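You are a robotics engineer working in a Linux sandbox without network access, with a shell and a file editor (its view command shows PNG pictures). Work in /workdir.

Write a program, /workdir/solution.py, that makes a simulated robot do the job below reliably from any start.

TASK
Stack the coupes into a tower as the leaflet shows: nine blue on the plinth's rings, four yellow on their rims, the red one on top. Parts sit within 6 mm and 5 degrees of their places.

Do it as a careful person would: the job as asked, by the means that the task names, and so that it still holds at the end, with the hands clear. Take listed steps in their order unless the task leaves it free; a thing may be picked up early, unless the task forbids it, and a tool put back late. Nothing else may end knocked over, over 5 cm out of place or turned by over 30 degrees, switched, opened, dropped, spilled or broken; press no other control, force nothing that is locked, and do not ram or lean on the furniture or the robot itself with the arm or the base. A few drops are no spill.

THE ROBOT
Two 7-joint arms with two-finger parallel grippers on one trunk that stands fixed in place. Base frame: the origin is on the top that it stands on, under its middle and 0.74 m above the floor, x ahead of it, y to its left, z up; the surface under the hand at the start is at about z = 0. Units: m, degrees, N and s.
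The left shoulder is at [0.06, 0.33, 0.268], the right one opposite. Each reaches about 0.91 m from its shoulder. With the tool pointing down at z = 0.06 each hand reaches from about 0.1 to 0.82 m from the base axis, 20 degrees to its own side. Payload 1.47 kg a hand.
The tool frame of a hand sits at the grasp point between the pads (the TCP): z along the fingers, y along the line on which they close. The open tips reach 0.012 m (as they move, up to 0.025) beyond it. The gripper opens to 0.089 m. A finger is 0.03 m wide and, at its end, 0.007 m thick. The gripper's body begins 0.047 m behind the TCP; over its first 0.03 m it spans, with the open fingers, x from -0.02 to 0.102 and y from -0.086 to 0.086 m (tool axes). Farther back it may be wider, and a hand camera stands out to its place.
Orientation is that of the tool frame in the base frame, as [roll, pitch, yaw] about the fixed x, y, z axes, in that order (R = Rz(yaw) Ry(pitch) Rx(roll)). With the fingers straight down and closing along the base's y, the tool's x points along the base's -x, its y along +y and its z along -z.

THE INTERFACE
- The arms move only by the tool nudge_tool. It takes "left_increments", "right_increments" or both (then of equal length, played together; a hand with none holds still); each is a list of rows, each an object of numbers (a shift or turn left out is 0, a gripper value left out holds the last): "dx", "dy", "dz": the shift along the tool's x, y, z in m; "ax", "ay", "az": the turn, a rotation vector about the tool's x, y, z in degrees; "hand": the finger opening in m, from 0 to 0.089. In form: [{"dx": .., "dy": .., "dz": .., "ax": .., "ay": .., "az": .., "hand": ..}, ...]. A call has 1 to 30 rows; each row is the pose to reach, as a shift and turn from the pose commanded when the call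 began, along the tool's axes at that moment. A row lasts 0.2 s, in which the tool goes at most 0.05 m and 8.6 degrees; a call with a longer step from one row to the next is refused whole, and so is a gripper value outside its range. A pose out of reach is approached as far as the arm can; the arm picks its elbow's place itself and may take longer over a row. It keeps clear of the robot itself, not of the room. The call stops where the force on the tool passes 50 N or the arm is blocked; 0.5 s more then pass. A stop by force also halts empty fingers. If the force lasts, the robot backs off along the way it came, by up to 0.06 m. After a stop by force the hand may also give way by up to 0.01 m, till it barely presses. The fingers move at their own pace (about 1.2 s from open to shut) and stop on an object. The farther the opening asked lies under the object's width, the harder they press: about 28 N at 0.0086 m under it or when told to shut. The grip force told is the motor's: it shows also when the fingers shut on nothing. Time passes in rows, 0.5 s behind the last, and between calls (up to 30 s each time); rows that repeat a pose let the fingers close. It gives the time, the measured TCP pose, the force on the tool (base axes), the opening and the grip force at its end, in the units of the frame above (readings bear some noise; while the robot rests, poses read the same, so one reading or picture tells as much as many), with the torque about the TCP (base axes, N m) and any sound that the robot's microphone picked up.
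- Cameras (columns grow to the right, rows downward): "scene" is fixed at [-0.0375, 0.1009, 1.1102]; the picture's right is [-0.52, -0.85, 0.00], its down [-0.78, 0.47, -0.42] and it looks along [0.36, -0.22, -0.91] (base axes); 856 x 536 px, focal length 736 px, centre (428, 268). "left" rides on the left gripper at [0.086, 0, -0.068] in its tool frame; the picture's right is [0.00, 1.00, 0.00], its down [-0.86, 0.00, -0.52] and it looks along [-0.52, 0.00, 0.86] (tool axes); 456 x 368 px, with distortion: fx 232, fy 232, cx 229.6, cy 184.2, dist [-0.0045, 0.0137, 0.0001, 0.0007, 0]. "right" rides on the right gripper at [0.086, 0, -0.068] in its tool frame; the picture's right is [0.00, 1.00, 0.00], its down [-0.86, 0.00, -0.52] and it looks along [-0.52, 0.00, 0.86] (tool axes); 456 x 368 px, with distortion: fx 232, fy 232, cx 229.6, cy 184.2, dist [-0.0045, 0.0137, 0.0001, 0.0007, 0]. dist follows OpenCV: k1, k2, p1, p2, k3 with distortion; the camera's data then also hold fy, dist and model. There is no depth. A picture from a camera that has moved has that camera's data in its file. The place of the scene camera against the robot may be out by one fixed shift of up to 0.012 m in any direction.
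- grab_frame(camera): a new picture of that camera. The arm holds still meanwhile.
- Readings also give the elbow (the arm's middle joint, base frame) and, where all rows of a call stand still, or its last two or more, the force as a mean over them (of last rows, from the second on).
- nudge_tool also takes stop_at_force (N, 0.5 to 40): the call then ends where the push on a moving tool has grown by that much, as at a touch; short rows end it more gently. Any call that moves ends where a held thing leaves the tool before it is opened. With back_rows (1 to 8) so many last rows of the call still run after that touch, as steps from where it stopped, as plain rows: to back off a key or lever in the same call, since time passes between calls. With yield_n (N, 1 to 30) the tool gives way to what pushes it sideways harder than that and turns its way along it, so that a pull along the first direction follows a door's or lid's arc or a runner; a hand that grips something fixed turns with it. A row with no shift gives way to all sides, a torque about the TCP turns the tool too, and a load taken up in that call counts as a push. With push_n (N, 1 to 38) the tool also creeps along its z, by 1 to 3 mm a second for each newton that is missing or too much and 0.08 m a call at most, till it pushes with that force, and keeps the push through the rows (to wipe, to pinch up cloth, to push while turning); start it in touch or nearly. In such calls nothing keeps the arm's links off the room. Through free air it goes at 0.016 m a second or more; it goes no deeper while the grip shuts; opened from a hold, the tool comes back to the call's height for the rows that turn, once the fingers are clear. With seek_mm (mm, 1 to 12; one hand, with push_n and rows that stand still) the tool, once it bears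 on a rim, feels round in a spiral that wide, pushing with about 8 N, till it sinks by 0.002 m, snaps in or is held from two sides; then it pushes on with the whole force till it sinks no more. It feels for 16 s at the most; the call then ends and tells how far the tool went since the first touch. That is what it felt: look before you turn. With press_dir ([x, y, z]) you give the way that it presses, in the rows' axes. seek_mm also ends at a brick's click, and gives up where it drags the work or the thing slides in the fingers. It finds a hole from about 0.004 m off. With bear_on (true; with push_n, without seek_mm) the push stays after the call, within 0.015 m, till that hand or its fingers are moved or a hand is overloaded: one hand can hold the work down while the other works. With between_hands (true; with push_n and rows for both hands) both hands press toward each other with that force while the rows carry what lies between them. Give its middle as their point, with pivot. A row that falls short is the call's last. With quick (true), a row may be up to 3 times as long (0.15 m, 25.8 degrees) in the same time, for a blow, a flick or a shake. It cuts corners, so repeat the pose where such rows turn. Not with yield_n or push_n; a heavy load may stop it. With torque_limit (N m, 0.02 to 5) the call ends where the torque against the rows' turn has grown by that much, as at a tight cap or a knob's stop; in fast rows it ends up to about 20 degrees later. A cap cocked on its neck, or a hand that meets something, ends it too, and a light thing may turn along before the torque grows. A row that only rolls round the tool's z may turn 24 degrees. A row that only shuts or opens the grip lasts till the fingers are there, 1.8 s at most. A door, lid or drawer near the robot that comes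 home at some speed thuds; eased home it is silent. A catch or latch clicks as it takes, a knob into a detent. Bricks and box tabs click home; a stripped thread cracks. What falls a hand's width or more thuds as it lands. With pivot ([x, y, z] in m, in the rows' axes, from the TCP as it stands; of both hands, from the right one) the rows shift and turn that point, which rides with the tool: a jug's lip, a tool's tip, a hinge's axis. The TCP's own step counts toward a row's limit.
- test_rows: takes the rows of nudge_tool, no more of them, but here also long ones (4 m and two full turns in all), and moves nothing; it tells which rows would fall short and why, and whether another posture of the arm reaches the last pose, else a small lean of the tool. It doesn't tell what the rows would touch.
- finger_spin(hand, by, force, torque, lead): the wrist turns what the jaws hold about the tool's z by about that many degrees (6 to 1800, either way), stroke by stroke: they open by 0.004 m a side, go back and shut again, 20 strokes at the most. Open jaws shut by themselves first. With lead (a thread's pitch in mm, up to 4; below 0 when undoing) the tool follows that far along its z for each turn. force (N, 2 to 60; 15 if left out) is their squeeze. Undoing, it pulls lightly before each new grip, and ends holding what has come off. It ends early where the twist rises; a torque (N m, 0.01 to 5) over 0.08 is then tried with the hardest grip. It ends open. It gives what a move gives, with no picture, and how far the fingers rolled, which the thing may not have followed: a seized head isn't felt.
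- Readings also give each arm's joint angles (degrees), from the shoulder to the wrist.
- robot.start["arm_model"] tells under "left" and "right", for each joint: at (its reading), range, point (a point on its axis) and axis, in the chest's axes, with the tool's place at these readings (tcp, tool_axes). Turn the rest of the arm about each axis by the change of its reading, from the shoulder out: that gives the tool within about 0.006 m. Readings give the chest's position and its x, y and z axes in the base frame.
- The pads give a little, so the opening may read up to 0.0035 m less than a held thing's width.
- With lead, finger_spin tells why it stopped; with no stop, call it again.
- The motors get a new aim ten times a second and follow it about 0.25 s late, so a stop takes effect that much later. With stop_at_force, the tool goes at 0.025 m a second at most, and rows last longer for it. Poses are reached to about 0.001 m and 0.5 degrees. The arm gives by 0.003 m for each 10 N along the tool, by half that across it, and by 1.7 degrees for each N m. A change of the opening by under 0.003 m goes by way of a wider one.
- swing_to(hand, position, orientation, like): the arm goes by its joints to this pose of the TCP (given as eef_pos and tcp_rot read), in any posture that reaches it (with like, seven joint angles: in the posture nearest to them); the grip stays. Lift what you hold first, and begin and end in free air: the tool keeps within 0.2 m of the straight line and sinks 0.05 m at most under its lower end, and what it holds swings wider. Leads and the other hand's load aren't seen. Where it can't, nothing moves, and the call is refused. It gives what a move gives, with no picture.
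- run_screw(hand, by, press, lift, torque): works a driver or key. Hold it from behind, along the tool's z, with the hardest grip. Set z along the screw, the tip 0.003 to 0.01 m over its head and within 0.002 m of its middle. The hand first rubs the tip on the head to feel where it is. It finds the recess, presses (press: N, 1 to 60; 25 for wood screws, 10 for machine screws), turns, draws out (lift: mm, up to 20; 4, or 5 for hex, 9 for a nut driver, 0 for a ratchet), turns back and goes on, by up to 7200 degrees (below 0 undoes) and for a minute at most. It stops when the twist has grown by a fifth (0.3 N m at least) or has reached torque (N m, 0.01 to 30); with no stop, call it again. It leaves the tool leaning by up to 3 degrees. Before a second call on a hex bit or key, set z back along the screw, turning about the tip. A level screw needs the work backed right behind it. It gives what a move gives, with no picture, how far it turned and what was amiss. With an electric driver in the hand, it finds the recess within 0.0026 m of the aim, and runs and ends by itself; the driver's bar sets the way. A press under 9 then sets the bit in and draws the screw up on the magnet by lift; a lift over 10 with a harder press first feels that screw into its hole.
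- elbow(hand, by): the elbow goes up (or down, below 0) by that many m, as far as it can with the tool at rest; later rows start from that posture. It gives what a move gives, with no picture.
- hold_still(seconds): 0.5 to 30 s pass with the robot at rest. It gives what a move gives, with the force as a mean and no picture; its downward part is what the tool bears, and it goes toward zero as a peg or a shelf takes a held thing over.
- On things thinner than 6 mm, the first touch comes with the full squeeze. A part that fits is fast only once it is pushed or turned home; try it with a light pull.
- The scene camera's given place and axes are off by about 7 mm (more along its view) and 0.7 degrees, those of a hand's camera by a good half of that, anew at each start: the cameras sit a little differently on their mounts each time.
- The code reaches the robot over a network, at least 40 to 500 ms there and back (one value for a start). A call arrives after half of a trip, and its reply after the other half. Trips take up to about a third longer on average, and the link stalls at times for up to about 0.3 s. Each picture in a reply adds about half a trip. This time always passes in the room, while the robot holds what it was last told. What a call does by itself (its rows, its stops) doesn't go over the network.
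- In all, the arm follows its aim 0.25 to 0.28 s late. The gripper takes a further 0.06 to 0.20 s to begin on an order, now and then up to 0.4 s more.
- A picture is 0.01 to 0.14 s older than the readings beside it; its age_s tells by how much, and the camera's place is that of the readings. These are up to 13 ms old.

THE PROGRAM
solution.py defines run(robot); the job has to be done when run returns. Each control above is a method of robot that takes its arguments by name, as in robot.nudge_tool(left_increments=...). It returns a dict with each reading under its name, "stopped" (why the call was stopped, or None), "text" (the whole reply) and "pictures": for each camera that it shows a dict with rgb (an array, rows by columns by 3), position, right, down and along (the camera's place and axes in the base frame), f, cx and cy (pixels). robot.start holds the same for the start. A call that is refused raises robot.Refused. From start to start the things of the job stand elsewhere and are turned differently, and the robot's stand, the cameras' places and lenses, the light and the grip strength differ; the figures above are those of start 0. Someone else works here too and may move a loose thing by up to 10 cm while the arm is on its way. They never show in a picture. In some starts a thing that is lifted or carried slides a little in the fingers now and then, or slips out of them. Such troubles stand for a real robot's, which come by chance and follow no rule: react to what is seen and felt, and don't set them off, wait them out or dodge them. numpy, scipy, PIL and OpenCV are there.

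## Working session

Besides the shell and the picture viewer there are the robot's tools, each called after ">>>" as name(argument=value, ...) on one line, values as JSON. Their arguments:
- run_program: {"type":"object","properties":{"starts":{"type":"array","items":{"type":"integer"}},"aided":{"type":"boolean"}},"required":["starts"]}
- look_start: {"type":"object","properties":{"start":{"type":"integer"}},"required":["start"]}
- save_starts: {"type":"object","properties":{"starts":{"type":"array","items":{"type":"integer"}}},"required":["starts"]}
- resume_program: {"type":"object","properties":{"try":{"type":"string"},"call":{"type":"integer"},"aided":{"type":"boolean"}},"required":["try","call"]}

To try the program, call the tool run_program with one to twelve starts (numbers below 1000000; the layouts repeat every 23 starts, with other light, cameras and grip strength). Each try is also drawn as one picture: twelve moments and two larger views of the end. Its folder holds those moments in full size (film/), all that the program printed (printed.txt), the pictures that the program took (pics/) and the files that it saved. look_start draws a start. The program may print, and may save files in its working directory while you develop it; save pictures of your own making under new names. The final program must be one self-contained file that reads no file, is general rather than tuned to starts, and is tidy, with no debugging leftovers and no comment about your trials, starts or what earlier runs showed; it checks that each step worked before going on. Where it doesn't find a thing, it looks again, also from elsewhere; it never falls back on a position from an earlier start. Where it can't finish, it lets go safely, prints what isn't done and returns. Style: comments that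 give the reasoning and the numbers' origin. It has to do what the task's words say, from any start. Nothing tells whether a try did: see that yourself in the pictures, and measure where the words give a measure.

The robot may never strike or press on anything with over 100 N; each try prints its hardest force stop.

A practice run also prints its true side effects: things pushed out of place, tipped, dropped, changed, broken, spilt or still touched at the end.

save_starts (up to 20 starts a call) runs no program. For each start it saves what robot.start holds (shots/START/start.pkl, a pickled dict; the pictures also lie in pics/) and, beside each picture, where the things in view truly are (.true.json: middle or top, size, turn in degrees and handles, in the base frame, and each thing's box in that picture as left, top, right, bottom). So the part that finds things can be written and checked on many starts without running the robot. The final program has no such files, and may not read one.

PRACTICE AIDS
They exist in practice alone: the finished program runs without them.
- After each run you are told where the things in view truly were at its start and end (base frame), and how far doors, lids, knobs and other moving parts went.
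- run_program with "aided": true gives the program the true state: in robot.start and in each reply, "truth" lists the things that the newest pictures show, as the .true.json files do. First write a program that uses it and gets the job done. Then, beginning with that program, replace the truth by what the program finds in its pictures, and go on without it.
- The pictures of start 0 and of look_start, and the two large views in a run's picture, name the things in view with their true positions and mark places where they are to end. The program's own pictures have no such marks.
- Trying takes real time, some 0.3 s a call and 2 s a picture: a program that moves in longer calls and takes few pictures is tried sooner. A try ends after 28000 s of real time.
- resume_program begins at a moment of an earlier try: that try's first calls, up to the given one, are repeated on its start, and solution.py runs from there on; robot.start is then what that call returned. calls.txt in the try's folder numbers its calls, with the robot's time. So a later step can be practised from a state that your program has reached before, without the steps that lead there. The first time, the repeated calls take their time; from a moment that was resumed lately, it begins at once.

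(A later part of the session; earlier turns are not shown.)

```bash
cd /workdir/dev; cat p2_arm.py; ls -la /tmp/mock/f | head -70; ps aux | grep -i mock | head; cat all.sh
```

```text
# ---------------------------------------------------------------- the robot's shape
# A tool pose is [x, y, z, roll, pitch, yaw] as the robot reads it, with roll near 180 and the
# yaw (the heading of the camera's side) not wrapped. A pitch above 0 lowers the camera.
# A ball is [x, y, z, radius].

# Open, the fingers clear a bowl by 7 mm and its neighbours in the tower by 6 mm. Shut is far
# enough under a bowl's width for the full grip force.
OPEN, SHUT = 0.070, 0.040

# The links, measured to about 0.01 by aiming one hand at the other arm with test_rows. Each
# runs between two marks on the chain floor (0), shoulder, upper arm's end, elbow, forearm's
# start, wrist, last motor, flange, TCP (8), and lies inward of it along a joint's axis.
LINKS = (  # from, to, joint, inward, radius
    (0.15, 1.00, 1, 0.000, 0.065), (1.00, 1.36, 1, 0.076, 0.064), (1.30, 1.75, 3, 0.015, 0.058),
    (1.82, 3.00, 3, 0.028, 0.062), (3.00, 4.25, 3, -0.065, 0.058), (4.00, 4.50, 3, 0.000, 0.058),
    (4.70, 5.00, 5, -0.045, 0.055), (5.00, 6.80, 5, 0.000, 0.057), (7.20, 7.70, 5, 0.000, 0.105))
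BEADS = np.array([(mark, *link[2:]) for link in LINKS for mark in np.linspace(*link[:2], 4)])
TRUNK, SWINGING, WRIST = slice(0, 8), slice(4, 32), slice(24, 32)

# The camera pole between the arms, measured the same way; it leans back.
POLE = np.array([(0, 0, 0, 0.056), (0, 0, 0.07, 0.038)]
                + [(0.03 - 0.31 * z, 0, z, 0.038) for z in np.arange(0.11, 0.7, 0.04)])


def axes_of(pose):
    return Rotation.from_euler("xyz", pose[3:], degrees=True)


def shifted(pose, by):
    return pose + np.pad(by, (0, 6 - len(by)))


def raised(pose, by):
    return shifted(pose, (0, 0, by))


def backed(pose, z):
    """The pose drawn back along its fingers, but at 45 degrees or steeper, to the height z."""
    fingers = axes_of(pose).apply([0, 0, 1.0])
    sideways = fingers[:2] / max(-fingers[2], np.linalg.norm(fingers[:2]))
    return shifted(pose, np.append(-sideways, 1) * (z - pose[2]))


def hand_boxes(gap):
    """[box, (low, high), xyz] in tool axes: fingers, their links, housing and camera."""
    # The tips swing on an arc: 0.012 beyond the TCP when open, 0.025 when shut.
    pad, tip = gap / 2, 0.012 + 0.013 * np.sqrt(max(1 - (gap / 0.089) ** 2, 0))
    return np.array([
        [(-0.015, pad, tip - 0.042), (0.015, pad + 0.012, tip)],
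        [(-0.015, -pad - 0.012, tip - 0.042), (0.015, -pad, tip)],
        [(-0.020, pad, -0.09), (0.020, pad + 0.042, tip - 0.042)],
        [(-0.020, -pad - 0.042, -0.09), (0.020, -pad, tip - 0.042)],
        [(-0.020, -0.040, -0.09), (0.020, 0.040, -0.047)],
        [(-0.052, -0.070, -0.15), (0.052, 0.070, -0.075)],
        [(0.040, -0.022, -0.15), (0.104, 0.022, -0.047)]])


def hand_corners(pose, gap=OPEN):
    """[box, corner, xyz] in the base frame."""
    picks = np.indices((2, 2, 2)).reshape(3, -1).T
    return pose[:3] + hand_boxes(gap)[:, picks, np.arange(3)] @ axes_of(pose).as_matrix().T


def hand_depth(pose):
    """How far the hand reaches under its TCP."""
    return pose[2] - hand_corners(pose)[..., 2].min()


def clearance(pose, things, boxes=hand_boxes(OPEN)):
    """The least distance, up to 0.05, between the open hand and these points or balls."""
    local, radii = (things[:, :3] - pose[:3]) @ axes_of(pose).as_matrix(), things[:, 3:].sum(1)
    near = (np.abs(local - (0.03, 0, -0.065)) < np.add.outer(radii, (0.125, 0.14, 0.14))).all(1)
    outside = np.maximum(np.maximum(boxes[:, 0] - local[near, None], local[near, None] - boxes[:, 1]), 0)
    return (np.linalg.norm(outside, axis=-1) - radii[near, None]).min(initial=0.05)


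def carried(coupe, start, goal):
    """Where a coupe in the hand gets to when the tool goes from one pose to another."""
    turn = axes_of(goal) * axes_of(start).inv()
    return Coupe(coupe.colour, goal[:3] + turn.apply(coupe.sole - start[:3]), turn * coupe.axes)


def between(balls, things):
    """The least distance between balls and other balls or points."""
    return (cdist(balls[:, :3], things[:, :3]) - balls[:, 3:] - things[:, 3:].sum(1)).min(initial=1.0)


# ---------------------------------------------------------------- paths

def eased(poses, step):
    """Row poses along a path, a step or 8.3 degrees (8.6 may be) apart at most, with gentler
    first and last rows so that the arm settles."""
    change = np.diff(poses, axis=0)
    rows = np.maximum(np.linalg.norm(change[:, :3], axis=1) / step, np.abs(change[:, 3:]).sum(1) / 8.3)
    along = np.append(0, np.cumsum(rows + 1e-6))
    speeds = np.ones(int(np.ceil(along[-1] + 1.6)))
    speeds[0] *= 0.5
    speeds[-2:] *= (0.65, 0.25)
    marks = np.cumsum(speeds) / speeds.sum() * along[-1]
    return np.stack([np.interp(marks, along, column) for column in poses.T], 1)


def rows_of(start, legs, step=0.04):
    """The row poses of each leg, which is a pose or a run of poses."""
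    runs = []
    for leg in legs:
        runs.append(eased(np.vstack([start, leg]), step))
        start = runs[-1][-1]
    return runs


def route(start, goal, keep_off):
    """A smooth way over the table that shuns (points, radius, weight) zones where it can."""
    cell = 0.015
    grid = table_grid(cell)
    cost = np.ones(grid.shape[:2])
    for points, radius, weight in keep_off:
        if len(points):
            cost += weight * np.maximum(1 - KDTree(np.asarray(points)[:, :2]).query(grid)[0] / radius, 0)
    node = np.arange(cost.size).reshape(cost.shape)
    here = node[2:-2, 2:-2].ravel()
    hops = [(i, j) for i in range(-2, 3) for j in range(-2, 3) if np.gcd(i, j) == 1]
    there = np.concatenate([here + i * cost.shape[1] + j for i, j in hops])
    lengths = np.repeat([np.hypot(*hop) for hop in hops], len(here))
    here = np.tile(here, len(hops))
    graph = coo_matrix((lengths * (cost.flat[here] + cost.flat[there]), (here, there)), (cost.size,) * 2)
    first, last = (np.linalg.norm(grid[2:-2, 2:-2] - end[:2], axis=-1).argmin() for end in (start, goal))
    first, last = node[2:-2, 2:-2].flat[first], node[2:-2, 2:-2].flat[last]
    before = dijkstra(graph.tocsr(), indices=first, return_predecessors=True)[1]
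    nodes = [last]
    while nodes[-1] != first:
        nodes.append(before[nodes[-1]])
    way = np.vstack([start[:2], grid.reshape(-1, 2)[nodes[-2:0:-1]], goal[:2]])
    for _ in range(4):
        way[1:-1] = (way[:-2] + 2 * way[1:-1] + way[2:]) / 4
    return way


# ---------------------------------------------------------------- an arm

class Trouble(Exception):
    """A step did not work as meant, and the scene must be looked at again."""


class Arm:
    """One arm: its model, its commanded pose, its latest readings and its moves."""

    def __init__(self, robot, side):
        self.robot, self.side, self.reading = robot, side, robot.start
        self.model = {name: np.array(values) for name, values in robot.start["arm_model"][side].items()}
        self.joints = np.vstack([self.model["point"], self.model["tcp"]]) + robot.start["chest position"]
        self.base = self.joints[0, :2]
        self.outward = np.sign(self.base[1])
        # The last joint reads about the tool's yaw less the arm's own heading (the right
        # arm is mirrored), which tells on what side of its end stop the wrist is.
        self.pose = self.pose_at(self.read("eef_pos"), self.outward * self.angles[6])
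        self.pose = self.measured()
        self.load = None

    def read(self, name):
        return self.reading[f"{self.side}_{name}"]

    @property
    def angles(self):
        return np.array(self.read("joint angles"))

    @property
    def holding(self):
        """Told to shut, empty fingers go to SHUT; round a bowl they stay well over that."""
        return self.read("grip_force") > 8 and self.read("finger_gap") > SHUT + 0.004

    @property
    def held(self):
        """The coupe in the hand, where it is now. The load is that coupe in the tool's frame."""
        return self.load and carried(self.load, np.zeros(6), self.pose)

    @held.setter
    def held(self, coupe):
        self.load = coupe and carried(coupe, self.pose, np.zeros(6))

    def measured(self):
        pose = np.concatenate([self.read("eef_pos"), self.read("tcp_rot")])
        pose[3:] = self.pose[3:] + wrap(pose[3:] - self.pose[3:])
        return pose

    def reach(self, place):
        return np.linalg.norm(np.asarray(place)[..., :2] - self.base, axis=-1)

    def bearing(self, place):
        return heading((np.asarray(place)[..., :2] - self.base).T)

    def pose_at(self, place, twist=0.0, pitch=0.0):
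        """The tool pointing down at a place. With no twist the camera is on the far side."""
        return np.array([*place, 180.0, pitch, self.bearing(place) + twist])

    def twist(self, pose):
        return pose[5] - self.bearing(pose)

    # ------------------------------------------------------------ the model

    def skeleton(self, angles):
        """The joints' points (the TCP last) and axes, and the tool's axes, at these angles."""
        turn, points, axes = np.eye(3), [self.joints[0]], []
        for axis, change, link in zip(self.model["axis"], np.radians(angles - self.model["at"]),
                                      np.diff(self.joints, axis=0)):
            axes.append(turn @ axis)
            turn = turn @ cv2.Rodrigues(change * axis)[0]
            points.append(points[-1] + turn @ link)
        return np.array(points), np.array(axes), turn @ self.model["tool_axes"].T

    def bulk(self, angles):
        """The balls that hold the arm and its hand."""
        points, axes, _ = self.skeleton(angles)
        forearm, motor = (points[i] + axes[i] * ((points[i - 1] - points[i]) @ axes[i]) for i in (4, 6))
        marks = np.array([points[0] * (1, 1, 0), *points[1:4], forearm, points[4], motor, *points[6:]])
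        middles = np.maximum(1 - np.abs(BEADS[:, :1] - np.arange(len(marks))), 0) @ marks
        return np.hstack([middles - self.outward * BEADS[:, 2:3] * axes[BEADS[:, 1].astype(int)], BEADS[:, 3:]])

    def slack(self, angles):
        """How far the joints are from their nearest end stop."""
        return min((angles - self.model["range"][:, 0]).min(), (self.model["range"][:, 1] - angles).min())

    def solve(self, pose, angles, swivel=None):
        """The joint angles for a pose, or None; swivel holds the third joint at that angle.

        The least change of the angles, which this finds, is also the robot's choice as long
        as that keeps it clear of itself: the elbows agree to about 5 mm.
        """
        goal, free = axes_of(pose).as_matrix(), (np.arange(7) != 2) | (swivel is None)
        if swivel is not None:
            angles = angles + (swivel - angles[2]) * np.array([-1, 0, 1, 0, 0, 0, 0])
        for _ in range(15):
            points, axes, tool = self.skeleton(angles)
            error = np.append(pose[:3] - points[-1], 0.3 * cv2.Rodrigues(goal @ tool.T)[0])
            if np.abs(error).max() < 0.001:
                return angles
            jacobian = np.hstack([np.cross(axes, points[-1] - points[:-1]), 0.3 * axes]).T * free
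            step = np.degrees(jacobian.T @ np.linalg.solve(jacobian @ jacobian.T + 1e-5 * np.eye(6), error))
            angles = angles + step / max(np.abs(step).max() / 25, 1)
        return None

    def posture(self, pose, swivel=0.0):
        """The angles for a pose with the elbow on top, or None."""
        guess = np.array([-self.outward * self.bearing(pose), -10, 0, 130, 0, 60, self.outward * self.twist(pose)])
        return self.solve(pose, guess, swivel)

    # ------------------------------------------------------------ moves

    def rows(self, poses):
        back, turn, rows = axes_of(self.pose).inv(), np.zeros(3), []
        for pose in poses:
            # Past half a turn, the rotation vector must go on growing and not flip.
            short = (back * axes_of(pose)).as_rotvec(degrees=True)
            turn = min(short, short * (1 - 360 / (np.linalg.norm(short) + 1e-9)), key=lambda v: np.linalg.norm(v - turn))
            rows.append(dict(zip(("dx", "dy", "dz", "ax", "ay", "az"),
                                 back.apply(pose[:3] - self.pose[:3]).tolist() + turn.tolist())))
        return rows

    def can_follow(self, legs):
        """Ask the robot whether the arm gets along these legs, clear of the robot itself."""
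        runs = rows_of(self.pose, legs)
        # It takes 30 rows: thin each leg evenly but keep its end.
        stride = int(np.ceil(sum(map(len, runs)) / (30 - len(runs))))
        rows = self.rows(np.vstack([poses[::-stride][::-1] for poses in runs]))
        reply = self.robot.test_rows(**{f"{self.side}_increments": rows})
        if "every row is in reach" not in reply["text"]: dbg("   TEST_ROWS:", reply["text"][:200])  #D
        return "every row is in reach" in reply["text"]

    def settle(self, reading, pose):
        """Take in the reply to a move to this pose; returns why the arm isn't there, or None."""
        self.reading, self.pose = reading, np.array(pose)
        error = self.measured() - self.pose
        short = np.abs(error[:3]).max() > 0.006 or np.abs(error[3:]).max() > 3
        stopped = reading["stopped"] or ("it fell short" if short else None)
        # Rows count from the commanded pose, which only the noisy readings tell: trust them
        # fully after a stop, otherwise just enough to keep from drifting.
        self.pose += error * (1.0 if stopped else 0.2)
        return stopped

    def send(self, poses, gap=None, **options):
        """Run one call through these poses; returns why it stopped early, or None."""
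        rows = self.rows(poses)
        if gap is not None:
            rows[0]["hand"] = gap
        stopped = self.settle(self.robot.nudge_tool(**{f"{self.side}_increments": rows}, **options), poses[-1])
        if self.load and not self.holding:
            raise Trouble(f"the {self.load.colour} coupe slipped out")
        return stopped

    def move(self, *legs, step=0.04, gap=None):
        """Go along each leg, easing to rest between legs."""
        calls = []
        for poses in rows_of(self.pose, legs, step):
            if calls and len(calls[-1]) + len(poses) <= 30:
                calls[-1] = np.vstack([calls[-1], poses])
            else:
                calls += [poses[i:i + 30] for i in range(0, len(poses), 30)]
        for poses in calls:
            stopped = self.send(poses, gap)
            gap = None
            if stopped:
                raise Trouble(f"the {self.side} arm stopped: {stopped}")

    def feel_to(self, pose, force, fine=0.0):
        """Go straight to a pose unless something is touched; the last `fine` m go at 5 mm/s."""
        # A row goes 4.5 mm, about as far as a guarded move gets in its time, or turns 4.5 degrees.
        length = max(np.linalg.norm(pose[:3] - self.pose[:3]), np.abs(pose[3:] - self.pose[3:]).sum() / 1000, 1e-9)
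        fine = min(fine, length)
        marks = np.append(np.linspace(0, length - fine, int((length - fine) / 0.0045) + 2)[1:],
                          np.linspace(length - fine, length, int(fine / 0.001) + 1)[1:])
        poses = [self.pose + (pose - self.pose) * mark / length for mark in marks]
        return any(self.send(poses[i:i + 30], stop_at_force=force) for i in range(0, len(poses), 30))

    def set_gap(self, gap):
        self.send([self.pose], gap)
        return self.read("finger_gap")

    def let_go(self):
        self.load = None
        self.set_gap(OPEN)

    def swivel_to(self, swivel):
        """Swing the elbow round the resting tool, in steps so short that the tool hardly strays."""
        for step in np.linspace(self.angles[2], swivel, int((abs(swivel - self.angles[2]) + 26) / 30) + 1)[1:]:
            angles = self.solve(self.pose, self.angles, step)
            if angles is None:
                raise Trouble(f"the {self.side} elbow can't swing round")
            stopped = self.settle(self.robot.swing_to(hand=self.side, position=self.pose[:3].tolist(), like=angles.tolist(),
                                                      orientation=wrap(self.pose[3:]).tolist()), self.pose)
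            if stopped:
                raise Trouble(f"the {self.side} elbow stopped: {stopped}")
total 1972
drwxr-xr-x 2 agent agent   4096 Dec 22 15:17 .
drwxr-xr-x 5 agent agent   4096 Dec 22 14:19 ..
-rw-r--r-- 1 agent agent  15492 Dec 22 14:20 f1.txt
-rw-r--r-- 1 agent agent  17182 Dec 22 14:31 f10.txt
-rw-r--r-- 1 agent agent  21005 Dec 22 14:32 f11.txt
-rw-r--r-- 1 agent agent  16630 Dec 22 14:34 f12.txt
-rw-r--r-- 1 agent agent 108810 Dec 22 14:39 f13.txt
-rw-r--r-- 1 agent agent  14567 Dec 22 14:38 f14.txt
-rw-r--r-- 1 agent agent  41597 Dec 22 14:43 f15.txt
-rw-r--r-- 1 agent agent      0 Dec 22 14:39 f16.txt
-rw-r--r-- 1 agent agent  35256 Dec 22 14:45 f17.txt
-rw-r--r-- 1 agent agent  24744 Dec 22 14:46 f18.txt
-rw-r--r-- 1 agent agent   4380 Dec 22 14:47 f19.txt
-rw-r--r-- 1 agent agent  21392 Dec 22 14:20 f2.txt
-rw-r--r-- 1 agent agent  26293 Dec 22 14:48 f20.txt
-rw-r--r-- 1 agent agent 162754 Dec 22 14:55 f21.txt
-rw-r--r-- 1 agent agent  16204 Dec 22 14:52 f22.txt
-rw-r--r-- 1 agent agent 148087 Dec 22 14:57 f23.txt
-rw-r--r-- 1 agent agent      0 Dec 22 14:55 f24.txt
-rw-r--r-- 1 agent agent  11564 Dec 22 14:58 f25.txt
-rw-r--r-- 1 agent agent  34575 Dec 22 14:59 f26.txt
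-rw-r--r-- 1 agent agent  16531 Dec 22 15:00 f27.txt
-rw-r--r-- 1 agent agent  18660 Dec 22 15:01 f28.txt
-rw-r--r-- 1 agent agent  16327 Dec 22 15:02 f29.txt
-rw-r--r-- 1 agent agent  11265 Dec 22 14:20 f3.txt
-rw-r--r-- 1 agent agent  15778 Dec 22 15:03 f30.txt
-rw-r--r-- 1 agent agent  21845 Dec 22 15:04 f31.txt
-rw-r--r-- 1 agent agent  12204 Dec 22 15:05 f32.txt
-rw-r--r-- 1 agent agent  37181 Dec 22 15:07 f33.txt
-rw-r--r-- 1 agent agent  12207 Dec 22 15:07 f34.txt
-rw-r--r-- 1 agent agent  11606 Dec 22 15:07 f35.txt
-rw-r--r-- 1 agent agent  12432 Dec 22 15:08 f36.txt
-rw-r--r-- 1 agent agent  13319 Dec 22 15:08 f37.txt
-rw-r--r-- 1 agent agent  26338 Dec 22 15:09 f38.txt
-rw-r--r-- 1 agent agent 139449 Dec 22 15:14 f39.txt
-rw-r--r-- 1 agent agent  33977 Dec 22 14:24 f4.txt
-rw-r--r-- 1 agent agent  16130 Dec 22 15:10 f40.txt
-rw-r--r-- 1 agent agent  12606 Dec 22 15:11 f41.txt
-rw-r--r-- 1 agent agent  12706 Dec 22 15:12 f42.txt
-rw-r--r-- 1 agent agent  22415 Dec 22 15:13 f43.txt
-rw-r--r-- 1 agent agent  10518 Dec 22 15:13 f44.txt
-rw-r--r-- 1 agent agent  11268 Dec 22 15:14 f45.txt
-rw-r--r-- 1 agent agent  21270 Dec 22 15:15 f46.txt
-rw-r--r-- 1 agent agent  43781 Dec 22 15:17 f47.txt
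-rw-r--r-- 1 agent agent  14204 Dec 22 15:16 f48.txt
-rw-r--r-- 1 agent agent  33728 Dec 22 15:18 f49.txt
-rw-r--r-- 1 agent agent  30470 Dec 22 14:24 f5.txt
-rw-r--r-- 1 agent agent      0 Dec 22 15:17 f50.txt
-rw-r--r-- 1 agent agent  12872 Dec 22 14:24 f6.txt
-rw-r--r-- 1 agent agent  73796 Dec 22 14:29 f7.txt
-rw-r--r-- 1 agent agent  14045 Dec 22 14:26 f8.txt
-rw-r--r-- 1 agent agent 299304 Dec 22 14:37 f9.txt
-rw-r--r-- 1 agent agent 101486 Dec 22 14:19 solution.py
agent     4204  0.0  0.0   4320  2712 ?        S    15:30   0:00 grep -i mock
#!/bin/bash
# usage: all.sh tag starts...
tag=$1; shift; mkdir -p /tmp/mock/$tag; cd /workdir/dev; cp ../solution.py /tmp/mock/$tag/solution.py
printf '%s\n' "$@" | SOL=/tmp/mock/$tag xargs -P 2 -I{} sh -c "timeout 700 python3 mock.py {} > /tmp/mock/$tag/{}.txt 2>&1"
for n in "$@"; do echo "$(tail -1 /tmp/mock/$tag/$n.txt | cut -c8-220 | sed 's/ pics.*swings/ sw/; s/events=\[\]//') no=$(grep -c '  no ' /tmp/mock/$tag/$n.txt) tr=$(grep -c TROUBLE /tmp/mock/$tag/$n.txt)"; done
```

```bash
cd /workdir; cat /tmp/f.out | cut -c1-220; for n in $(seq 1 50); do echo "f$n $(tail -1 /tmp/mock/f/f$n.txt | cut -c1-200) tr=$(grep -c TROUBLE /tmp/mock/f/f$n.txt)"; done
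```

```text
29 OK  done=14 worst=0.3 carries=21 t=762 sw=46  cpu 49 no=8 tr=2
52 OK  done=14 worst=0.3 carries=18 t=648 sw=32  cpu 60 no=62 tr=1
51 OK  done=14 worst=0.3 carries=16 t=580 sw=34  cpu 47 no=1 tr=0
45 BAD done=11 worst=279.7 carries=27 t=961 sw=25  cpu 224 no=120 tr=3
42 OK  done=14 worst=0.3 carries=26 t=954 sw=47  cpu 210 no=91 tr=4
28 OK  done=14 worst=0.3 carries=17 t=643 sw=37  cpu 49 no=2 tr=1
59 OK  done=14 worst=0.3 carries=29 t=1011 sw=20  cpu 301 no=402 tr=1
45 OK  done=14 worst=0.3 carries=20 t=712 sw=21  cpu 74 no=8 tr=1
  no carry left [ 0.35 -0.29  0.  ] 105 0 -> [ 0.175 -0.17   0.012] 113 things [0.01 0.05 0.   0.  ] no=2487 tr=2
48 OK  done=14 worst=0.2 carries=23 t=786 sw=26  cpu 97 no=16 tr=3
8 OK  done=14 worst=0.3 carries=29 t=1124 sw=86  cpu 100 no=4 tr=2
38 OK  done=14 worst=0.3 carries=17 t=579 sw=26  cpu 72 no=38 tr=0
56 BAD done=10 worst=352.9 carries=79 t=2335 sw=19  cpu 350 no=707 tr=2
9 OK  done=14 worst=0.3 carries=19 t=661 sw=22  cpu 57 no=9 tr=3
58 OK  done=14 worst=0.3 carries=29 t=1098 sw=92  cpu 249 no=169 tr=2
 no=0 tr=0
46 BAD done=14 worst=0.3 carries=40 t=1447 sw=96 events=['hand hits something at [  0.205  -0.113   0.071 180.     20.    -32.446] guarded=None'] cpu 140 no=97 tr=4
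56 OK  done=14 worst=0.3 carries=24 t=838 sw=36  cpu 90 no=63 tr=2
37 BAD done=0 worst=431.7 carries=0 t=44 sw=5  cpu 12 no=0 tr=8
56 OK  done=14 worst=0.3 carries=22 t=810 sw=35  cpu 99 no=81 tr=2
18 BAD done=1 worst=531.1 carries=80 t=2150 sw=72  cpu 379 no=1186 tr=2
48 OK  done=14 worst=0.3 carries=19 t=734 sw=26  cpu 60 no=6 tr=3
2 BAD done=5 worst=507.3 carries=82 t=2280 sw=29  cpu 287 no=1100 tr=2
 no=0 tr=0
31 OK  done=14 worst=0.3 carries=16 t=592 sw=35  cpu 43 no=0 tr=0
54 OK  done=14 worst=0.3 carries=27 t=1115 sw=73  cpu 97 no=127 tr=5
0 OK  done=14 worst=0.3 carries=21 t=753 sw=52  cpu 52 no=21 tr=1
41 BAD done=11 worst=298.8 carries=18 t=739 sw=37 events=['dropped 0.002 tilt 67'] cpu 62 no=36 tr=4
58 OK  done=14 worst=0.3 carries=19 t=769 sw=56  cpu 62 no=21 tr=1
6 OK  done=14 worst=0.2 carries=17 t=652 sw=43  cpu 48 no=19 tr=1
34 BAD done=4 worst=1506.2 carries=14 t=600 sw=31 events=['dropped 0.002 tilt 67'] cpu 67 no=62 tr=5
55 OK  done=14 worst=0.3 carries=16 t=541 sw=12  cpu 41 no=7 tr=0
55 OK  done=14 worst=0.3 carries=23 t=803 sw=24  cpu 97 no=174 tr=1
3 OK  done=14 worst=0.3 carries=17 t=669 sw=50  cpu 44 no=2 tr=1
6 OK  done=14 worst=0.3 carries=15 t=554 sw=35  cpu 42 no=4 tr=0
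24 OK  done=14 worst=0.4 carries=16 t=552 sw=27  cpu 42 no=7 tr=0
10 OK  done=14 worst=0.3 carries=18 t=607 sw=12  cpu 44 no=2 tr=1
15 OK  done=14 worst=0.3 carries=23 t=844 sw=35  cpu 82 no=85 tr=2
61 BAD done=3 worst=254.0 carries=79 t=2221 sw=35  cpu 322 no=984 tr=2
35 OK  done=14 worst=0.3 carries=18 t=649 sw=40  cpu 54 no=27 tr=1
41 OK  done=14 worst=0.3 carries=18 t=663 sw=42  cpu 48 no=0 tr=1
5 OK  done=14 worst=0.3 carries=16 t=577 sw=34  cpu 43 no=5 tr=1
31 OK  done=14 worst=0.3 carries=24 t=852 sw=47  cpu 75 no=50 tr=2
42 OK  done=14 worst=0.2 carries=14 t=515 sw=35  cpu 34 no=0 tr=0
58 OK  done=14 worst=0.3 carries=16 t=576 sw=36  cpu 39 no=0 tr=0
31 OK  done=14 worst=0.3 carries=23 t=978 sw=82  cpu 82 no=28 tr=4
6 BAD done=6 worst=330.7 carries=83 t=2629 sw=165  cpu 175 no=80 tr=2
8 OK  done=14 worst=0.3 carries=20 t=709 sw=38  cpu 47 no=2 tr=2
2 BAD done=7 worst=451.7 carries=76 t=2233 sw=22  cpu 129 no=5 tr=5
 no=0 tr=0
f1 RESULT 29 OK  done=14 worst=0.3 carries=21 t=762 pics=126 tests=84 swings=46 events=[] cpu 49 tr=2
f2 RESULT 52 OK  done=14 worst=0.3 carries=18 t=648 pics=113 tests=70 swings=32 events=[] cpu 60 tr=1
f3 RESULT 51 OK  done=14 worst=0.3 carries=16 t=580 pics=100 tests=62 swings=34 events=[] cpu 47 tr=0
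f4 RESULT 45 BAD done=11 worst=279.7 carries=27 t=961 pics=162 tests=108 swings=25 events=[] cpu 224 tr=3
f5 RESULT 42 OK  done=14 worst=0.3 carries=26 t=954 pics=161 tests=107 swings=47 events=[] cpu 210 tr=4
f6 RESULT 28 OK  done=14 worst=0.3 carries=17 t=643 pics=109 tests=72 swings=37 events=[] cpu 49 tr=1
f7 RESULT 59 OK  done=14 worst=0.3 carries=29 t=1011 pics=176 tests=116 swings=20 events=[] cpu 301 tr=1
f8 RESULT 45 OK  done=14 worst=0.3 carries=20 t=712 pics=123 tests=77 swings=21 events=[] cpu 74 tr=1
f9 [1402]   no carry left [ 0.35 -0.29  0.  ] 105 0 -> [ 0.175 -0.17   0.012] 113 things [0.01 0.05 0.   0.  ] tr=2
f10 RESULT 48 OK  done=14 worst=0.2 carries=23 t=786 pics=141 tests=94 swings=26 events=[] cpu 97 tr=3
f11 RESULT 8 OK  done=14 worst=0.3 carries=29 t=1124 pics=184 tests=125 swings=86 events=[] cpu 100 tr=2
f12 RESULT 38 OK  done=14 worst=0.3 carries=17 t=579 pics=104 tests=62 swings=26 events=[] cpu 72 tr=0
f13 RESULT 56 BAD done=10 worst=352.9 carries=79 t=2335 pics=366 tests=262 swings=19 events=[] cpu 350 tr=2
f14 RESULT 9 OK  done=14 worst=0.3 carries=19 t=661 pics=118 tests=75 swings=22 events=[] cpu 57 tr=3
f15 RESULT 58 OK  done=14 worst=0.3 carries=29 t=1098 pics=165 tests=118 swings=92 events=[] cpu 249 tr=2
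f16  tr=0
f17 RESULT 46 BAD done=14 worst=0.3 carries=40 t=1447 pics=215 tests=138 swings=96 events=['hand hits something at [  0.205  -0.113   0.071 180.     20.    -32.446] guarded=None'] cpu 140 tr=4
f18 RESULT 56 OK  done=14 worst=0.3 carries=24 t=838 pics=142 tests=92 swings=36 events=[] cpu 90 tr=2
f19 RESULT 37 BAD done=0 worst=431.7 carries=0 t=44 pics=24 tests=11 swings=5 events=[] cpu 12 tr=8
f20 RESULT 56 OK  done=14 worst=0.3 carries=22 t=810 pics=139 tests=92 swings=35 events=[] cpu 99 tr=2
f21 RESULT 18 BAD done=1 worst=531.1 carries=80 t=2150 pics=351 tests=212 swings=72 events=[] cpu 379 tr=2
f22 RESULT 48 OK  done=14 worst=0.3 carries=19 t=734 pics=133 tests=89 swings=26 events=[] cpu 60 tr=3
f23 RESULT 2 BAD done=5 worst=507.3 carries=82 t=2280 pics=368 tests=242 swings=29 events=[] cpu 287 tr=2
f24  tr=0
f25 RESULT 31 OK  done=14 worst=0.3 carries=16 t=592 pics=105 tests=67 swings=35 events=[] cpu 43 tr=0
f26 RESULT 54 OK  done=14 worst=0.3 carries=27 t=1115 pics=175 tests=125 swings=73 events=[] cpu 97 tr=5
f27 RESULT 0 OK  done=14 worst=0.3 carries=21 t=753 pics=129 tests=83 swings=52 events=[] cpu 52 tr=1
f28 RESULT 41 BAD done=11 worst=298.8 carries=18 t=739 pics=114 tests=83 swings=37 events=['dropped 0.002 tilt 67'] cpu 62 tr=4
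f29 RESULT 58 OK  done=14 worst=0.3 carries=19 t=769 pics=130 tests=92 swings=56 events=[] cpu 62 tr=1
f30 RESULT 6 OK  done=14 worst=0.2 carries=17 t=652 pics=112 tests=74 swings=43 events=[] cpu 48 tr=1
f31 RESULT 34 BAD done=4 worst=1506.2 carries=14 t=600 pics=102 tests=72 swings=31 events=['dropped 0.002 tilt 67'] cpu 67 tr=5
f32 RESULT 55 OK  done=14 worst=0.3 carries=16 t=541 pics=103 tests=61 swings=12 events=[] cpu 41 tr=0
f33 RESULT 55 OK  done=14 worst=0.3 carries=23 t=803 pics=141 tests=89 swings=24 events=[] cpu 97 tr=1
f34 RESULT 3 OK  done=14 worst=0.3 carries=17 t=669 pics=109 tests=73 swings=50 events=[] cpu 44 tr=1
f35 RESULT 6 OK  done=14 worst=0.3 carries=15 t=554 pics=99 tests=61 swings=35 events=[] cpu 42 tr=0
f36 RESULT 24 OK  done=14 worst=0.4 carries=16 t=552 pics=103 tests=58 swings=27 events=[] cpu 42 tr=0
f37 RESULT 10 OK  done=14 worst=0.3 carries=18 t=607 pics=113 tests=68 swings=12 events=[] cpu 44 tr=1
f38 RESULT 15 OK  done=14 worst=0.3 carries=23 t=844 pics=146 tests=95 swings=35 events=[] cpu 82 tr=2
f39 RESULT 61 BAD done=3 worst=254.0 carries=79 t=2221 pics=357 tests=231 swings=35 events=[] cpu 322 tr=2
f40 RESULT 35 OK  done=14 worst=0.3 carries=18 t=649 pics=109 tests=67 swings=40 events=[] cpu 54 tr=1
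f41 RESULT 41 OK  done=14 worst=0.3 carries=18 t=663 pics=112 tests=74 swings=42 events=[] cpu 48 tr=1
f42 RESULT 5 OK  done=14 worst=0.3 carries=16 t=577 pics=103 tests=65 swings=34 events=[] cpu 43 tr=1
f43 RESULT 31 OK  done=14 worst=0.3 carries=24 t=852 pics=146 tests=94 swings=47 events=[] cpu 75 tr=2
f44 RESULT 42 OK  done=14 worst=0.2 carries=14 t=515 pics=92 tests=55 swings=35 events=[] cpu 34 tr=0
f45 RESULT 58 OK  done=14 worst=0.3 carries=16 t=576 pics=103 tests=63 swings=36 events=[] cpu 39 tr=0
f46 RESULT 31 OK  done=14 worst=0.3 carries=23 t=978 pics=162 tests=110 swings=82 events=[] cpu 82 tr=4
f47 RESULT 6 BAD done=6 worst=330.7 carries=83 t=2629 pics=369 tests=262 swings=165 events=[] cpu 175 tr=2
f48 RESULT 8 OK  done=14 worst=0.3 carries=20 t=709 pics=124 tests=78 swings=38 events=[] cpu 47 tr=2
f49 RESULT 2 BAD done=7 worst=451.7 carries=76 t=2233 pics=355 tests=242 swings=22 events=[] cpu 129 tr=5
f50  tr=0
```

```bash
cd /workdir; grep -v "^  held\|^  down\|^  no \|^   no way" runs/018_start173/dbg.txt | cut -c1-200 | head -150
```

```text
[0] room: leaflet [ 0.522 -0.18  -3.   ] walls [-0.828  0.412] 0.76
[0] cal scene 216 [ 0.3087 -0.1946  0.2789  0.0275]
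[0] home left [  0.34   0.23   0.36 180.     0.   -20.  ] [ 19.99 -34.1    0.   125.9    0.    88.21   0.  ]
[0] home right [  0.18  -0.67   0.36 180.     0.   -70.  ] [ 13.91 -51.33 -50.   114.17 -37.62 101.65  38.4 ]
[12] cal left 209 [ 0.297  -0.1997 -0.2034  0.0129]
[12] cal left 201 [ 0.2958 -0.1981 -0.2102  0.0126]
[12] cal left 214 [ 0.2945 -0.1984 -0.2104  0.0133]
[12] room: leaflet [ 0.522 -0.18  -3.   ] walls [-0.828  0.412] 0.76
[12] home left [  0.34   0.23   0.36 180.     0.   -20.  ] [ 19.99 -34.1    0.   125.9    0.    88.21   0.  ]
[12] home right [  0.18  -0.67   0.36 180.     0.   -70.  ] [ 13.91 -51.33 -50.   114.17 -37.62 101.65  38.4 ]
[29] cal right 212 [ 0.2938 -0.2052  0.2323  0.0156]
[29] cal right 216 [ 0.3003 -0.1995  0.2031  0.0149]
[29] cal right 208 [ 0.2941 -0.1944  0.2174  0.0145]
[29] room: leaflet [ 0.522 -0.188  0.   ] walls [-0.828  0.412] 0.76
[36] cal scene 216 [ 0.3087 -0.1946  0.2795  0.0276]
[36] room: leaflet [ 0.53 -0.18 -3.  ] walls [-0.82  0.42] 0.83
[36] room: leaflet [ 0.518 -0.188  0.   ] walls [-0.82  0.42] 0.9
[36] home left [  0.41   0.27   0.36 180.     0.   -10.  ] [  9.99 -22.55   0.   117.44   0.    85.12   0.  ]
[36] home right [  0.18  -0.67   0.36 180.     0.   -70.  ] [ 13.91 -51.33 -50.   114.17 -37.62 101.65  38.4 ]
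[36]   new blue [0.525 0.093 0.   ] scene 1.0
[36]   new blue [0.267 0.04  0.   ] scene 1.0
[36]   new blue [ 0.399 -0.354  0.   ] scene 1.0
[36]   new blue [ 0.408 -0.481  0.   ] scene 1.0
[36]   new blue [0.313 0.164 0.   ] scene 1.0
[36]   new blue [ 0.314 -0.472  0.   ] scene 1.0
[36]   new blue [0.182 0.16  0.   ] scene 1.0
[36]   new blue [ 0.216 -0.386  0.   ] scene 0.56
[36]   new yellow [0.427 0.137 0.   ] scene 1.0
[36]   new yellow [ 0.467 -0.248  0.   ] scene 1.0
[36]   new yellow [ 0.46  -0.124  0.   ] scene 0.9
[36]   new yellow [ 0.158 -0.021  0.   ] scene 0.88
[36]   new red [ 0.377 -0.018  0.   ] scene 1.0
[36] front [ 1. -1.] [26.1 30.5 15.2 15.3] 
 [[ 0.8  0.8  0.2  0.8  0.8  0.8  0.8  0.8  0.8  0.8  0.2  0.8  0.8  0.2]
 [20.   2.   0.8  1.5  1.2  0.8  0.8  0.8  0.8  1.2  0.2  0.8  0.8  0.2]]
[36] plinth at [ 0.2952 -0.1994  0.2492  0.012 ], rings fit to 0.17 mm; leaflet at [ 0.518 -0.188  0.   ]; middle -0.200 {'left': [0.2, -1.3, 0.5, 0.0, -0.3, 0.4], 'right': [-1.8, 1.2, 5.5, 0.2, 0.2, 
[40]   hint [-0.081 -0.06 ] ['blue']
[77]    no way left 1 [  0.54   0.2    0.34 180.     0.   -15.17] reach [  0.24   0.28   0.49 180.    -0.04 -15.52]
[77]    no way left 2 [  0.54   0.2    0.34 180.     0.   -15.17] [ 0.047 -0.082 -0.02   0.139] [  0.51   0.2    0.49 180.     0.   -15.69]
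[77]    no way left 2 [  0.54   0.2    0.34 180.     0.   -15.17] [ 0.047 -0.014  0.045  0.14 ] [  0.47   0.17   0.49 180.     0.   -21.31]
[77]    no way left 2 [  0.43   0.43   0.34 180.     0.    15.  ] reach [  0.24   0.28   0.49 180.    -0.04 -15.52]
[82]   new blue [ 0.105 -0.476  0.   ] left 1.0
[82] searched; missing [] 14
[92]   shifted blue [ 0.272 -0.387  0.   ] scene 0.83
[92]   shifted blue [ 0.227 -0.387  0.   ] right 0.94
[96] pick right blue [ 0.2273 -0.3869  0.    ] moved [10.3 -2.1  0. ] 0.94 gap 0.0402 0.0 twist 14 pitch 20.0 swivels [None, None, None] [None, None, None]
[96] TROUBLE the fingers did not close on a bowl [  0.233  -0.387   0.07  180.036  20.036  -4.244] 
[100]   new blue [ 0.272 -0.387  0.   ] scene 0.75
[100] searched; missing [] 14
[108] pick right blue [ 0.102  -0.4773  0.    ] moved [-3.  -1.6  0. ] 0.99 gap 0.0555 27.4 twist 1 pitch 20.0 swivels [None, None, None] [None, None, None]
[112]   held [-0.3 -0.3 -0.3] tilt 0.2 0.85 gap 0.0555
[115]   down True [-0.2 -0.5  0.1]
[118] None: off by [-0.3  0.1  0. ] mm 0.91 right 188.8 [ 0.17 -0.56  0.  ]
[130] pick right blue [ 0.3972 -0.3553  0.    ] moved [-2.2 -1.1  0. ] 0.94 gap 0.0553 27.8 twist -89 pitch 0.0 swivels [None, None, None] [None, None, None]
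[134]   held [ 0.6 -0.9  1.1] tilt 1.5 0.92 gap 0.0553
[134]   plinth 142 [-0.2 -0.7 -0.  -0.8]
[137]   down True [0.3 0.3 1.9]
[138]   held [-0.8  0.9  0.2] tilt 1.3 0.75 gap 0.0553
[141] blue at [-1.0, 1.0]: off by [-0.2  0.6 -0. ] mm 0.9 right 219.7 [ 0.2329 -0.1377  0.012 ]
[149] pick right blue [ 0.2712 -0.388   0.    ] moved [ 0.3 -3.1  0. ] 0.98 gap 0.0548 27.3 twist -29 pitch 0.0 swivels [None, None, None] [None, None, None]
[153]   held [ 0.6 -1.2  2.4] tilt 0.0 0.93 gap 0.0548
[156]   down True [-0.1 -0.2  2. ]
[157]   held [-0.3  0.8  0.7] tilt 1.3 0.89 gap 0.0548
[160] blue at [0.0, 1.0]: off by [-0.2  0.4 -0. ] mm 0.92 right 247.0 [ 0.2949 -0.1374  0.012 ]
[168] pick right blue [ 0.3116 -0.4725  0.    ] moved [-1.4 -0.1  0. ] 0.92 gap 0.055 27.9 twist -74 pitch 0.0 swivels [None, None, None] [None, None, None]
[172]   held [ 1.3 -0.7  2. ] tilt 0.9 0.93 gap 0.055
[175]   down True [ 0.1 -0.3  2. ]
[176]   held [-0.  -0.1  0.5] tilt 0.8 0.82 gap 0.055
[179] blue at [1.0, 1.0]: off by [-0.5 -0.7 -0. ] mm 0.94 right 274.7 [ 0.3569 -0.1371  0.012 ]
[185] pick right blue [ 0.4061 -0.4825  0.    ] moved [ 0.  -0.6  0. ] 0.94 gap 0.055 28.2 twist -74 pitch 0.0 swivels [None, None, None] [None, None, None]
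[189]   held [ 0.7 -1.8  1.2] tilt 2.6 0.77 gap 0.055
[192]   down True [ 0.7 -0.2  1.7]
[193]   held [-0.8  1.4  0.4] tilt 1.4 0.82 gap 0.055
[196] blue at [-1.0, 0.0]: off by [ 0.1  1.1 -0. ] mm 0.84 right 300.9 [ 0.2332 -0.1997  0.012 ]
[202] pick right blue [ 0.1693 -0.5598  0.    ] moved [-0.5  0.1  0. ] 0.98 gap 0.055 27.9 twist -74 pitch 0.0 swivels [None, None, None] [None, None, None]
[206]   held [ 0.2 -1.   1.9] tilt 1.9 0.82 gap 0.055
[209]   down True [0.1 0.9 2.8]
[210]   held [-0.9  0.6  0.7] tilt 1.1 0.85 gap 0.055
[213] blue at [0.0, 0.0]: off by [-1.   1.8 -0. ] mm 0.72 right 328.4 [ 0.2952 -0.1994  0.012 ]
[225] pick right blue [0.2679 0.0387 0.    ] moved [-1.3 -2.6  0. ] 0.91 gap 0.0557 27.7 twist -74 pitch 0.0 swivels [0, None, None] [None, None, None]
[229]   held [ 0.7 -1.   1.7] tilt 2.0 0.82 gap 0.0557
[232]   down True [0.8 0.3 2. ]
[233]   held [-0.8  0.3  0.6] tilt 1.3 0.88 gap 0.0557
[236] blue at [1.0, 0.0]: off by [-0.3  0.7 -0. ] mm 0.83 right 361.8 [ 0.3572 -0.1991  0.012 ]
[236]   no carry left [0.314 0.164 0.   ] 30 0 -> [ 0.233 -0.262  0.012] 29 reach [  0.32   0.16   0.34 180.     0.    -3.18]
[236]   no carry left [0.314 0.164 0.   ] 0 0 -> [ 0.233 -0.262  0.012] 29 reach [  0.32   0.16   0.34 180.     0.   -33.18]
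[236]   no carry left [0.314 0.164 0.   ] 59 0 -> [ 0.233 -0.262  0.012] 29 [-0.029  0.074  0.057  0.14 ] [  0.32   0.17   0.34 180.     0.    26.82]
[236]   no carry left [0.314 0.164 0.   ] -30 0 -> [ 0.233 -0.262  0.012] 29 reach [  0.32   0.16   0.34 180.     0.   -63.18]
[236]   no fetch left [0.526 0.094 0.   ] 15 0 -> [ 0.233 -0.262  0.012] 29 [ 0.047  0.029 -0.003  0.162] [  0.51   0.14   0.36 180.     0.   -11.76]
[236]   no carry left [0.526 0.094 0.   ] 89 0 -> [ 0.233 -0.262  0.012] 29 [ 0.047 -0.004  0.024  0.157] [  0.54  -0.08   0.34 180.     0.    34.01]
[236]   no fetch left [0.526 0.094 0.   ] -74 0 -> [ 0.233 -0.262  0.012] 29 [ 0.047  0.043 -0.006  0.154] [  0.49   0.15   0.36 180.     0.   -70.47]
[236]   no carry left [0.526 0.094 0.   ] 120 0 -> [ 0.233 -0.262  0.012] 29 [ 0.047 -0.004  0.025  0.156] [  0.54  -0.07   0.34 180.     0.    57.17]
[245] pick left blue [0.1836 0.1606 0.    ] moved [-0.9 -0.4  0. ] 0.96 gap 0.0554 27.8 twist -14 pitch 20.0 swivels [None, None, None] [None, None, None]
[249]   held [ 0.5 -1.   1.1] tilt 0.9 0.85 gap 0.0554
[252]   down True [0.1 0.1 1.1]
[255] None: off by [-0.3  1.1  0. ] mm 0.9 left 397.2 [0.29 0.07 0.  ]
[255]   no carry left [0.29  0.071 0.   ] -15 0 -> [ 0.233 -0.262  0.012] 29 [ 0.047  0.045 -0.016  0.201] [  0.46   0.02   0.34 180.     0.   -43.75]
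[255]   no carry left [0.29  0.071 0.   ] -44 0 -> [ 0.233 -0.262  0.012] 29 reach [  0.29   0.07   0.34 180.     0.   -93.42]
[255]   no carry left [0.29  0.071 0.   ] 15 0 -> [ 0.233 -0.262  0.012] 29 [ 0.047  0.045 -0.018  0.201] [  0.46   0.02   0.34 180.     0.   -20.41]
[255]   no carry left [0.29  0.071 0.   ] 44 0 -> [ 0.233 -0.262  0.012] 29 reach [  0.29   0.07   0.34 180.     0.    -3.42]
[255]   no carry left [0.315 0.165 0.   ] -30 0 -> [ 0.233 -0.262  0.012] 29 reach [  0.32   0.16   0.34 180.     0.   -62.91]
[255]   no carry left [0.315 0.165 0.   ] 30 0 -> [ 0.233 -0.262  0.012] 29 reach [  0.32   0.16   0.34 180.     0.    -2.91]
[255]   no carry left [0.315 0.165 0.   ] 0 0 -> [ 0.233 -0.262  0.012] 29 reach [  0.32   0.16   0.34 180.     0.   -32.91]
[255]   no carry left [0.315 0.165 0.   ] -59 0 -> [ 0.233 -0.262  0.012] 29 reach [  0.31   0.16   0.34 180.     0.   -92.91]
[255]   no carry left [0.526 0.094 0.   ] 15 0 -> [ 0.233 -0.262  0.012] 29 [ 0.047 -0.001  0.077  0.218] [  0.53   0.09   0.34 180.     0.   -11.91]
[255]   no carry left [0.526 0.094 0.   ] -74 0 -> [ 0.233 -0.262  0.012] 29 [ 0.047 -0.002  0.073  0.22 ] [   0.52    0.09    0.34  180.      0.   -101.91]
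[255]   no carry left [0.526 0.094 0.   ] 89 0 -> [ 0.233 -0.262  0.012] 29 [ 0.047 -0.001  0.081  0.221] [  0.53   0.1    0.34 180.     0.    63.09]
[255]   no carry left [0.526 0.094 0.   ] -45 0 -> [ 0.233 -0.262  0.012] 29 [ 0.047 -0.001  0.074  0.218] [  0.53   0.09   0.34 180.     0.   -71.91]
[263] pick left blue [0.5264 0.0917 0.    ] moved [ 0.7 -2.   0. ] 0.95 gap 0.0539 28.3 twist -74 pitch 0.0 swivels [None, None, None] [None, None, None]
[267]   held [-0.   0.6  1.6] tilt 1.2 1.0 gap 0.0539
[270]   down True [0.  0.9 0.9]
[273] None: off by [-0.7  0.8  0. ] mm 0.96 left 427.5 [0.44 0.04 0.  ]
[273]   no carry left [0.29  0.071 0.   ] -89 0 -> [ 0.233 -0.262  0.012] 29 reach [   0.29    0.07    0.34  180.      0.   -138.42]
[273]   no carry left [0.29  0.071 0.   ] -15 0 -> [ 0.233 -0.262  0.012] 29 [ 0.034  0.06  -0.     0.201] [  0.41   0.01   0.34 180.     0.   -50.21]
[273]   no carry left [0.29  0.071 0.   ] -44 0 -> [ 0.233 -0.262  0.012] 29 reach [  0.29   0.07   0.34 180.     0.   -93.42]
[273]   no carry left [0.29  0.071 0.   ] 15 0 -> [ 0.233 -0.262  0.012] 29 [ 0.038  0.06  -0.002  0.201] [  0.41   0.01   0.34 180.     0.   -25.47]
[273]   no carry left [0.439 0.041 0.   ] -74 0 -> [ 0.233 -0.262  0.012] 29 reach [  0.56  -0.13   0.34 180.     0.   -86.79]
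[273]   no carry left [0.439 0.041 0.   ] 30 0 -> [ 0.233 -0.262  0.012] 29 reach [  0.54  -0.1    0.34 180.     0.   -12.17]
[273]   no carry left [0.439 0.041 0.   ] -104 0 -> [ 0.233 -0.262  0.012] 29 reach [   0.56   -0.13    0.34  180.      0.   -107.74]
[273]   no carry left [0.439 0.041 0.   ] -15 0 -> [ 0.233 -0.262  0.012] 29 reach [  0.55  -0.11   0.34 180.     0.   -45.64]
[273]   no carry left [0.315 0.165 0.   ] -89 0 -> [ 0.233 -0.262  0.012] 29 reach [   0.31    0.16    0.34  180.      0.   -122.91]
[273]   no carry left [0.315 0.165 0.   ] -59 0 -> [ 0.233 -0.262  0.012] 29 reach [  0.31   0.16   0.34 180.     0.   -92.91]
[273]   no carry left [0.315 0.165 0.   ] -30 0 -> [ 0.233 -0.262  0.012] 29 reach [  0.32   0.16   0.34 180.     0.   -62.91]
[273]   no carry left [0.315 0.165 0.   ] -119 0 -> [ 0.233 -0.262  0.012] 29 [-0.008  0.081  0.016  0.231] [   0.31    0.16    0.34  180.      0.   -152.91]
[279] pick left blue [0.3143 0.1646 0.    ] moved [-0.5 -0.6  0. ] 1.0 gap 0.0557 28.3 twist -89 pitch 0.0 swivels [None, None, None] [None, None, None]
[283]   held [-1.2  0.9  1.6] tilt 0.7 1.0 gap 0.0557
[286]   down True [0.4 0.1 1.8]
[289] None: off by [ 1. -0.  0.] mm 0.97 left 456.2 [ 0.29 -0.02  0.  ]
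[289]   no carry left [0.29  0.071 0.   ] -15 0 -> [ 0.233 -0.262  0.012] 29 [ 0.034  0.06  -0.     0.268] [  0.41   0.01   0.34 180.     0.   -50.21]
[289]   no carry left [0.29  0.071 0.   ] -74 0 -> [ 0.233 -0.262  0.012] 29 reach [   0.29    0.07    0.34  180.      0.   -123.38]
[289]   no carry left [0.29  0.071 0.   ] -44 0 -> [ 0.233 -0.262  0.012] 29 reach [  0.29   0.07   0.34 180.     0.   -93.38]
[289]   no carry left [0.29  0.071 0.   ] 15 0 -> [ 0.233 -0.262  0.012] 29 [ 0.038  0.06  -0.002  0.268] [  0.41   0.01   0.34 180.     0.   -25.47]
[289]   no carry left [ 0.291 -0.02   0.   ] -74 0 -> [ 0.233 -0.262  0.012] 29 reach [  0.55  -0.11   0.34 180.     0.   -77.11]
[289]   no carry left [ 0.291 -0.02   0.   ] 15 0 -> [ 0.233 -0.262  0.012] 29 reach [  0.55  -0.12   0.34 180.     0.   -22.5 ]
[289]   no carry left [ 0.291 -0.02   0.   ] -30 0 -> [ 0.233 -0.262  0.012] 29 reach [  0.55  -0.12   0.34 180.     0.   -49.22]
[289]   no carry left [ 0.291 -0.02   0.   ] -119 0 -> [ 0.233 -0.262  0.012] 29 reach [   0.55   -0.11    0.34  180.      0.   -104.02]
[289]   no carry left [0.439 0.041 0.   ] -89 0 -> [ 0.233 -0.262  0.012] 29 reach [  0.56  -0.13   0.34 180.     0.   -97.25]
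[289]   no carry left [0.439 0.041 0.   ] -59 0 -> [ 0.233 -0.262  0.012] 29 reach [  0.54  -0.1    0.34 180.     0.   -79.52]
[289]   no carry left [0.439 0.041 0.   ] 30 0 -> [ 0.233 -0.262  0.012] 29 reach [  0.54  -0.1    0.34 180.     0.   -12.17]
[289]   no carry left [0.439 0.041 0.   ] -15 0 -> [ 0.233 -0.262  0.012] 29 reach [  0.55  -0.11   0.34 180.     0.   -45.64]
[295] pick left blue [0.4395 0.0409 0.    ] moved [0.2 0.1 0. ] 0.95 gap 0.054 27.4 twist -89 pitch 0.0 swivels [None, None, None] [None, None, None]
[299]   held [-0.7  1.1 -0.9] tilt 1.0 1.0 gap 0.054
[302]   down True [ 0.6 -0.5  0.2]
[305] None: off by [ 1.1 -0.7  0. ] mm 0.95 left 484.9 [0.2  0.07 0.  ]
[305]   no carry left [0.29  0.071 0.   ] 0 0 -> [ 0.233 -0.262  0.012] 29 [ 0.047  0.046 -0.018  0.216] [  0.46   0.02   0.34 180.     0.   -32.08]
[305]   no carry left [0.29  0.071 0.   ] -89 0 -> [ 0.233 -0.262  0.012] 29 reach [   0.29    0.07    0.34  180.      0.   -138.38]
[305]   no carry left [0.29  0.071 0.   ] -44 0 -> [ 0.233 -0.262  0.012] 29 reach [  0.29   0.07   0.34 180.     0.   -93.38]
[305]   no carry left [0.29  0.071 0.   ] 44 0 -> [ 0.233 -0.262  0.012] 29 reach [  0.29   0.07   0.34 180.     0.    -3.38]
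[305]   no carry left [ 0.292 -0.02   0.   ] -74 0 -> [ 0.233 -0.262  0.012] 29 reach [  0.55  -0.12   0.34 180.     0.   -72.73]
[305]   no carry left [ 0.292 -0.02   0.   ] 15 0 -> [ 0.233 -0.262  0.012] 29 reach [  0.55  -0.12   0.34 180.     0.   -22.07]
```

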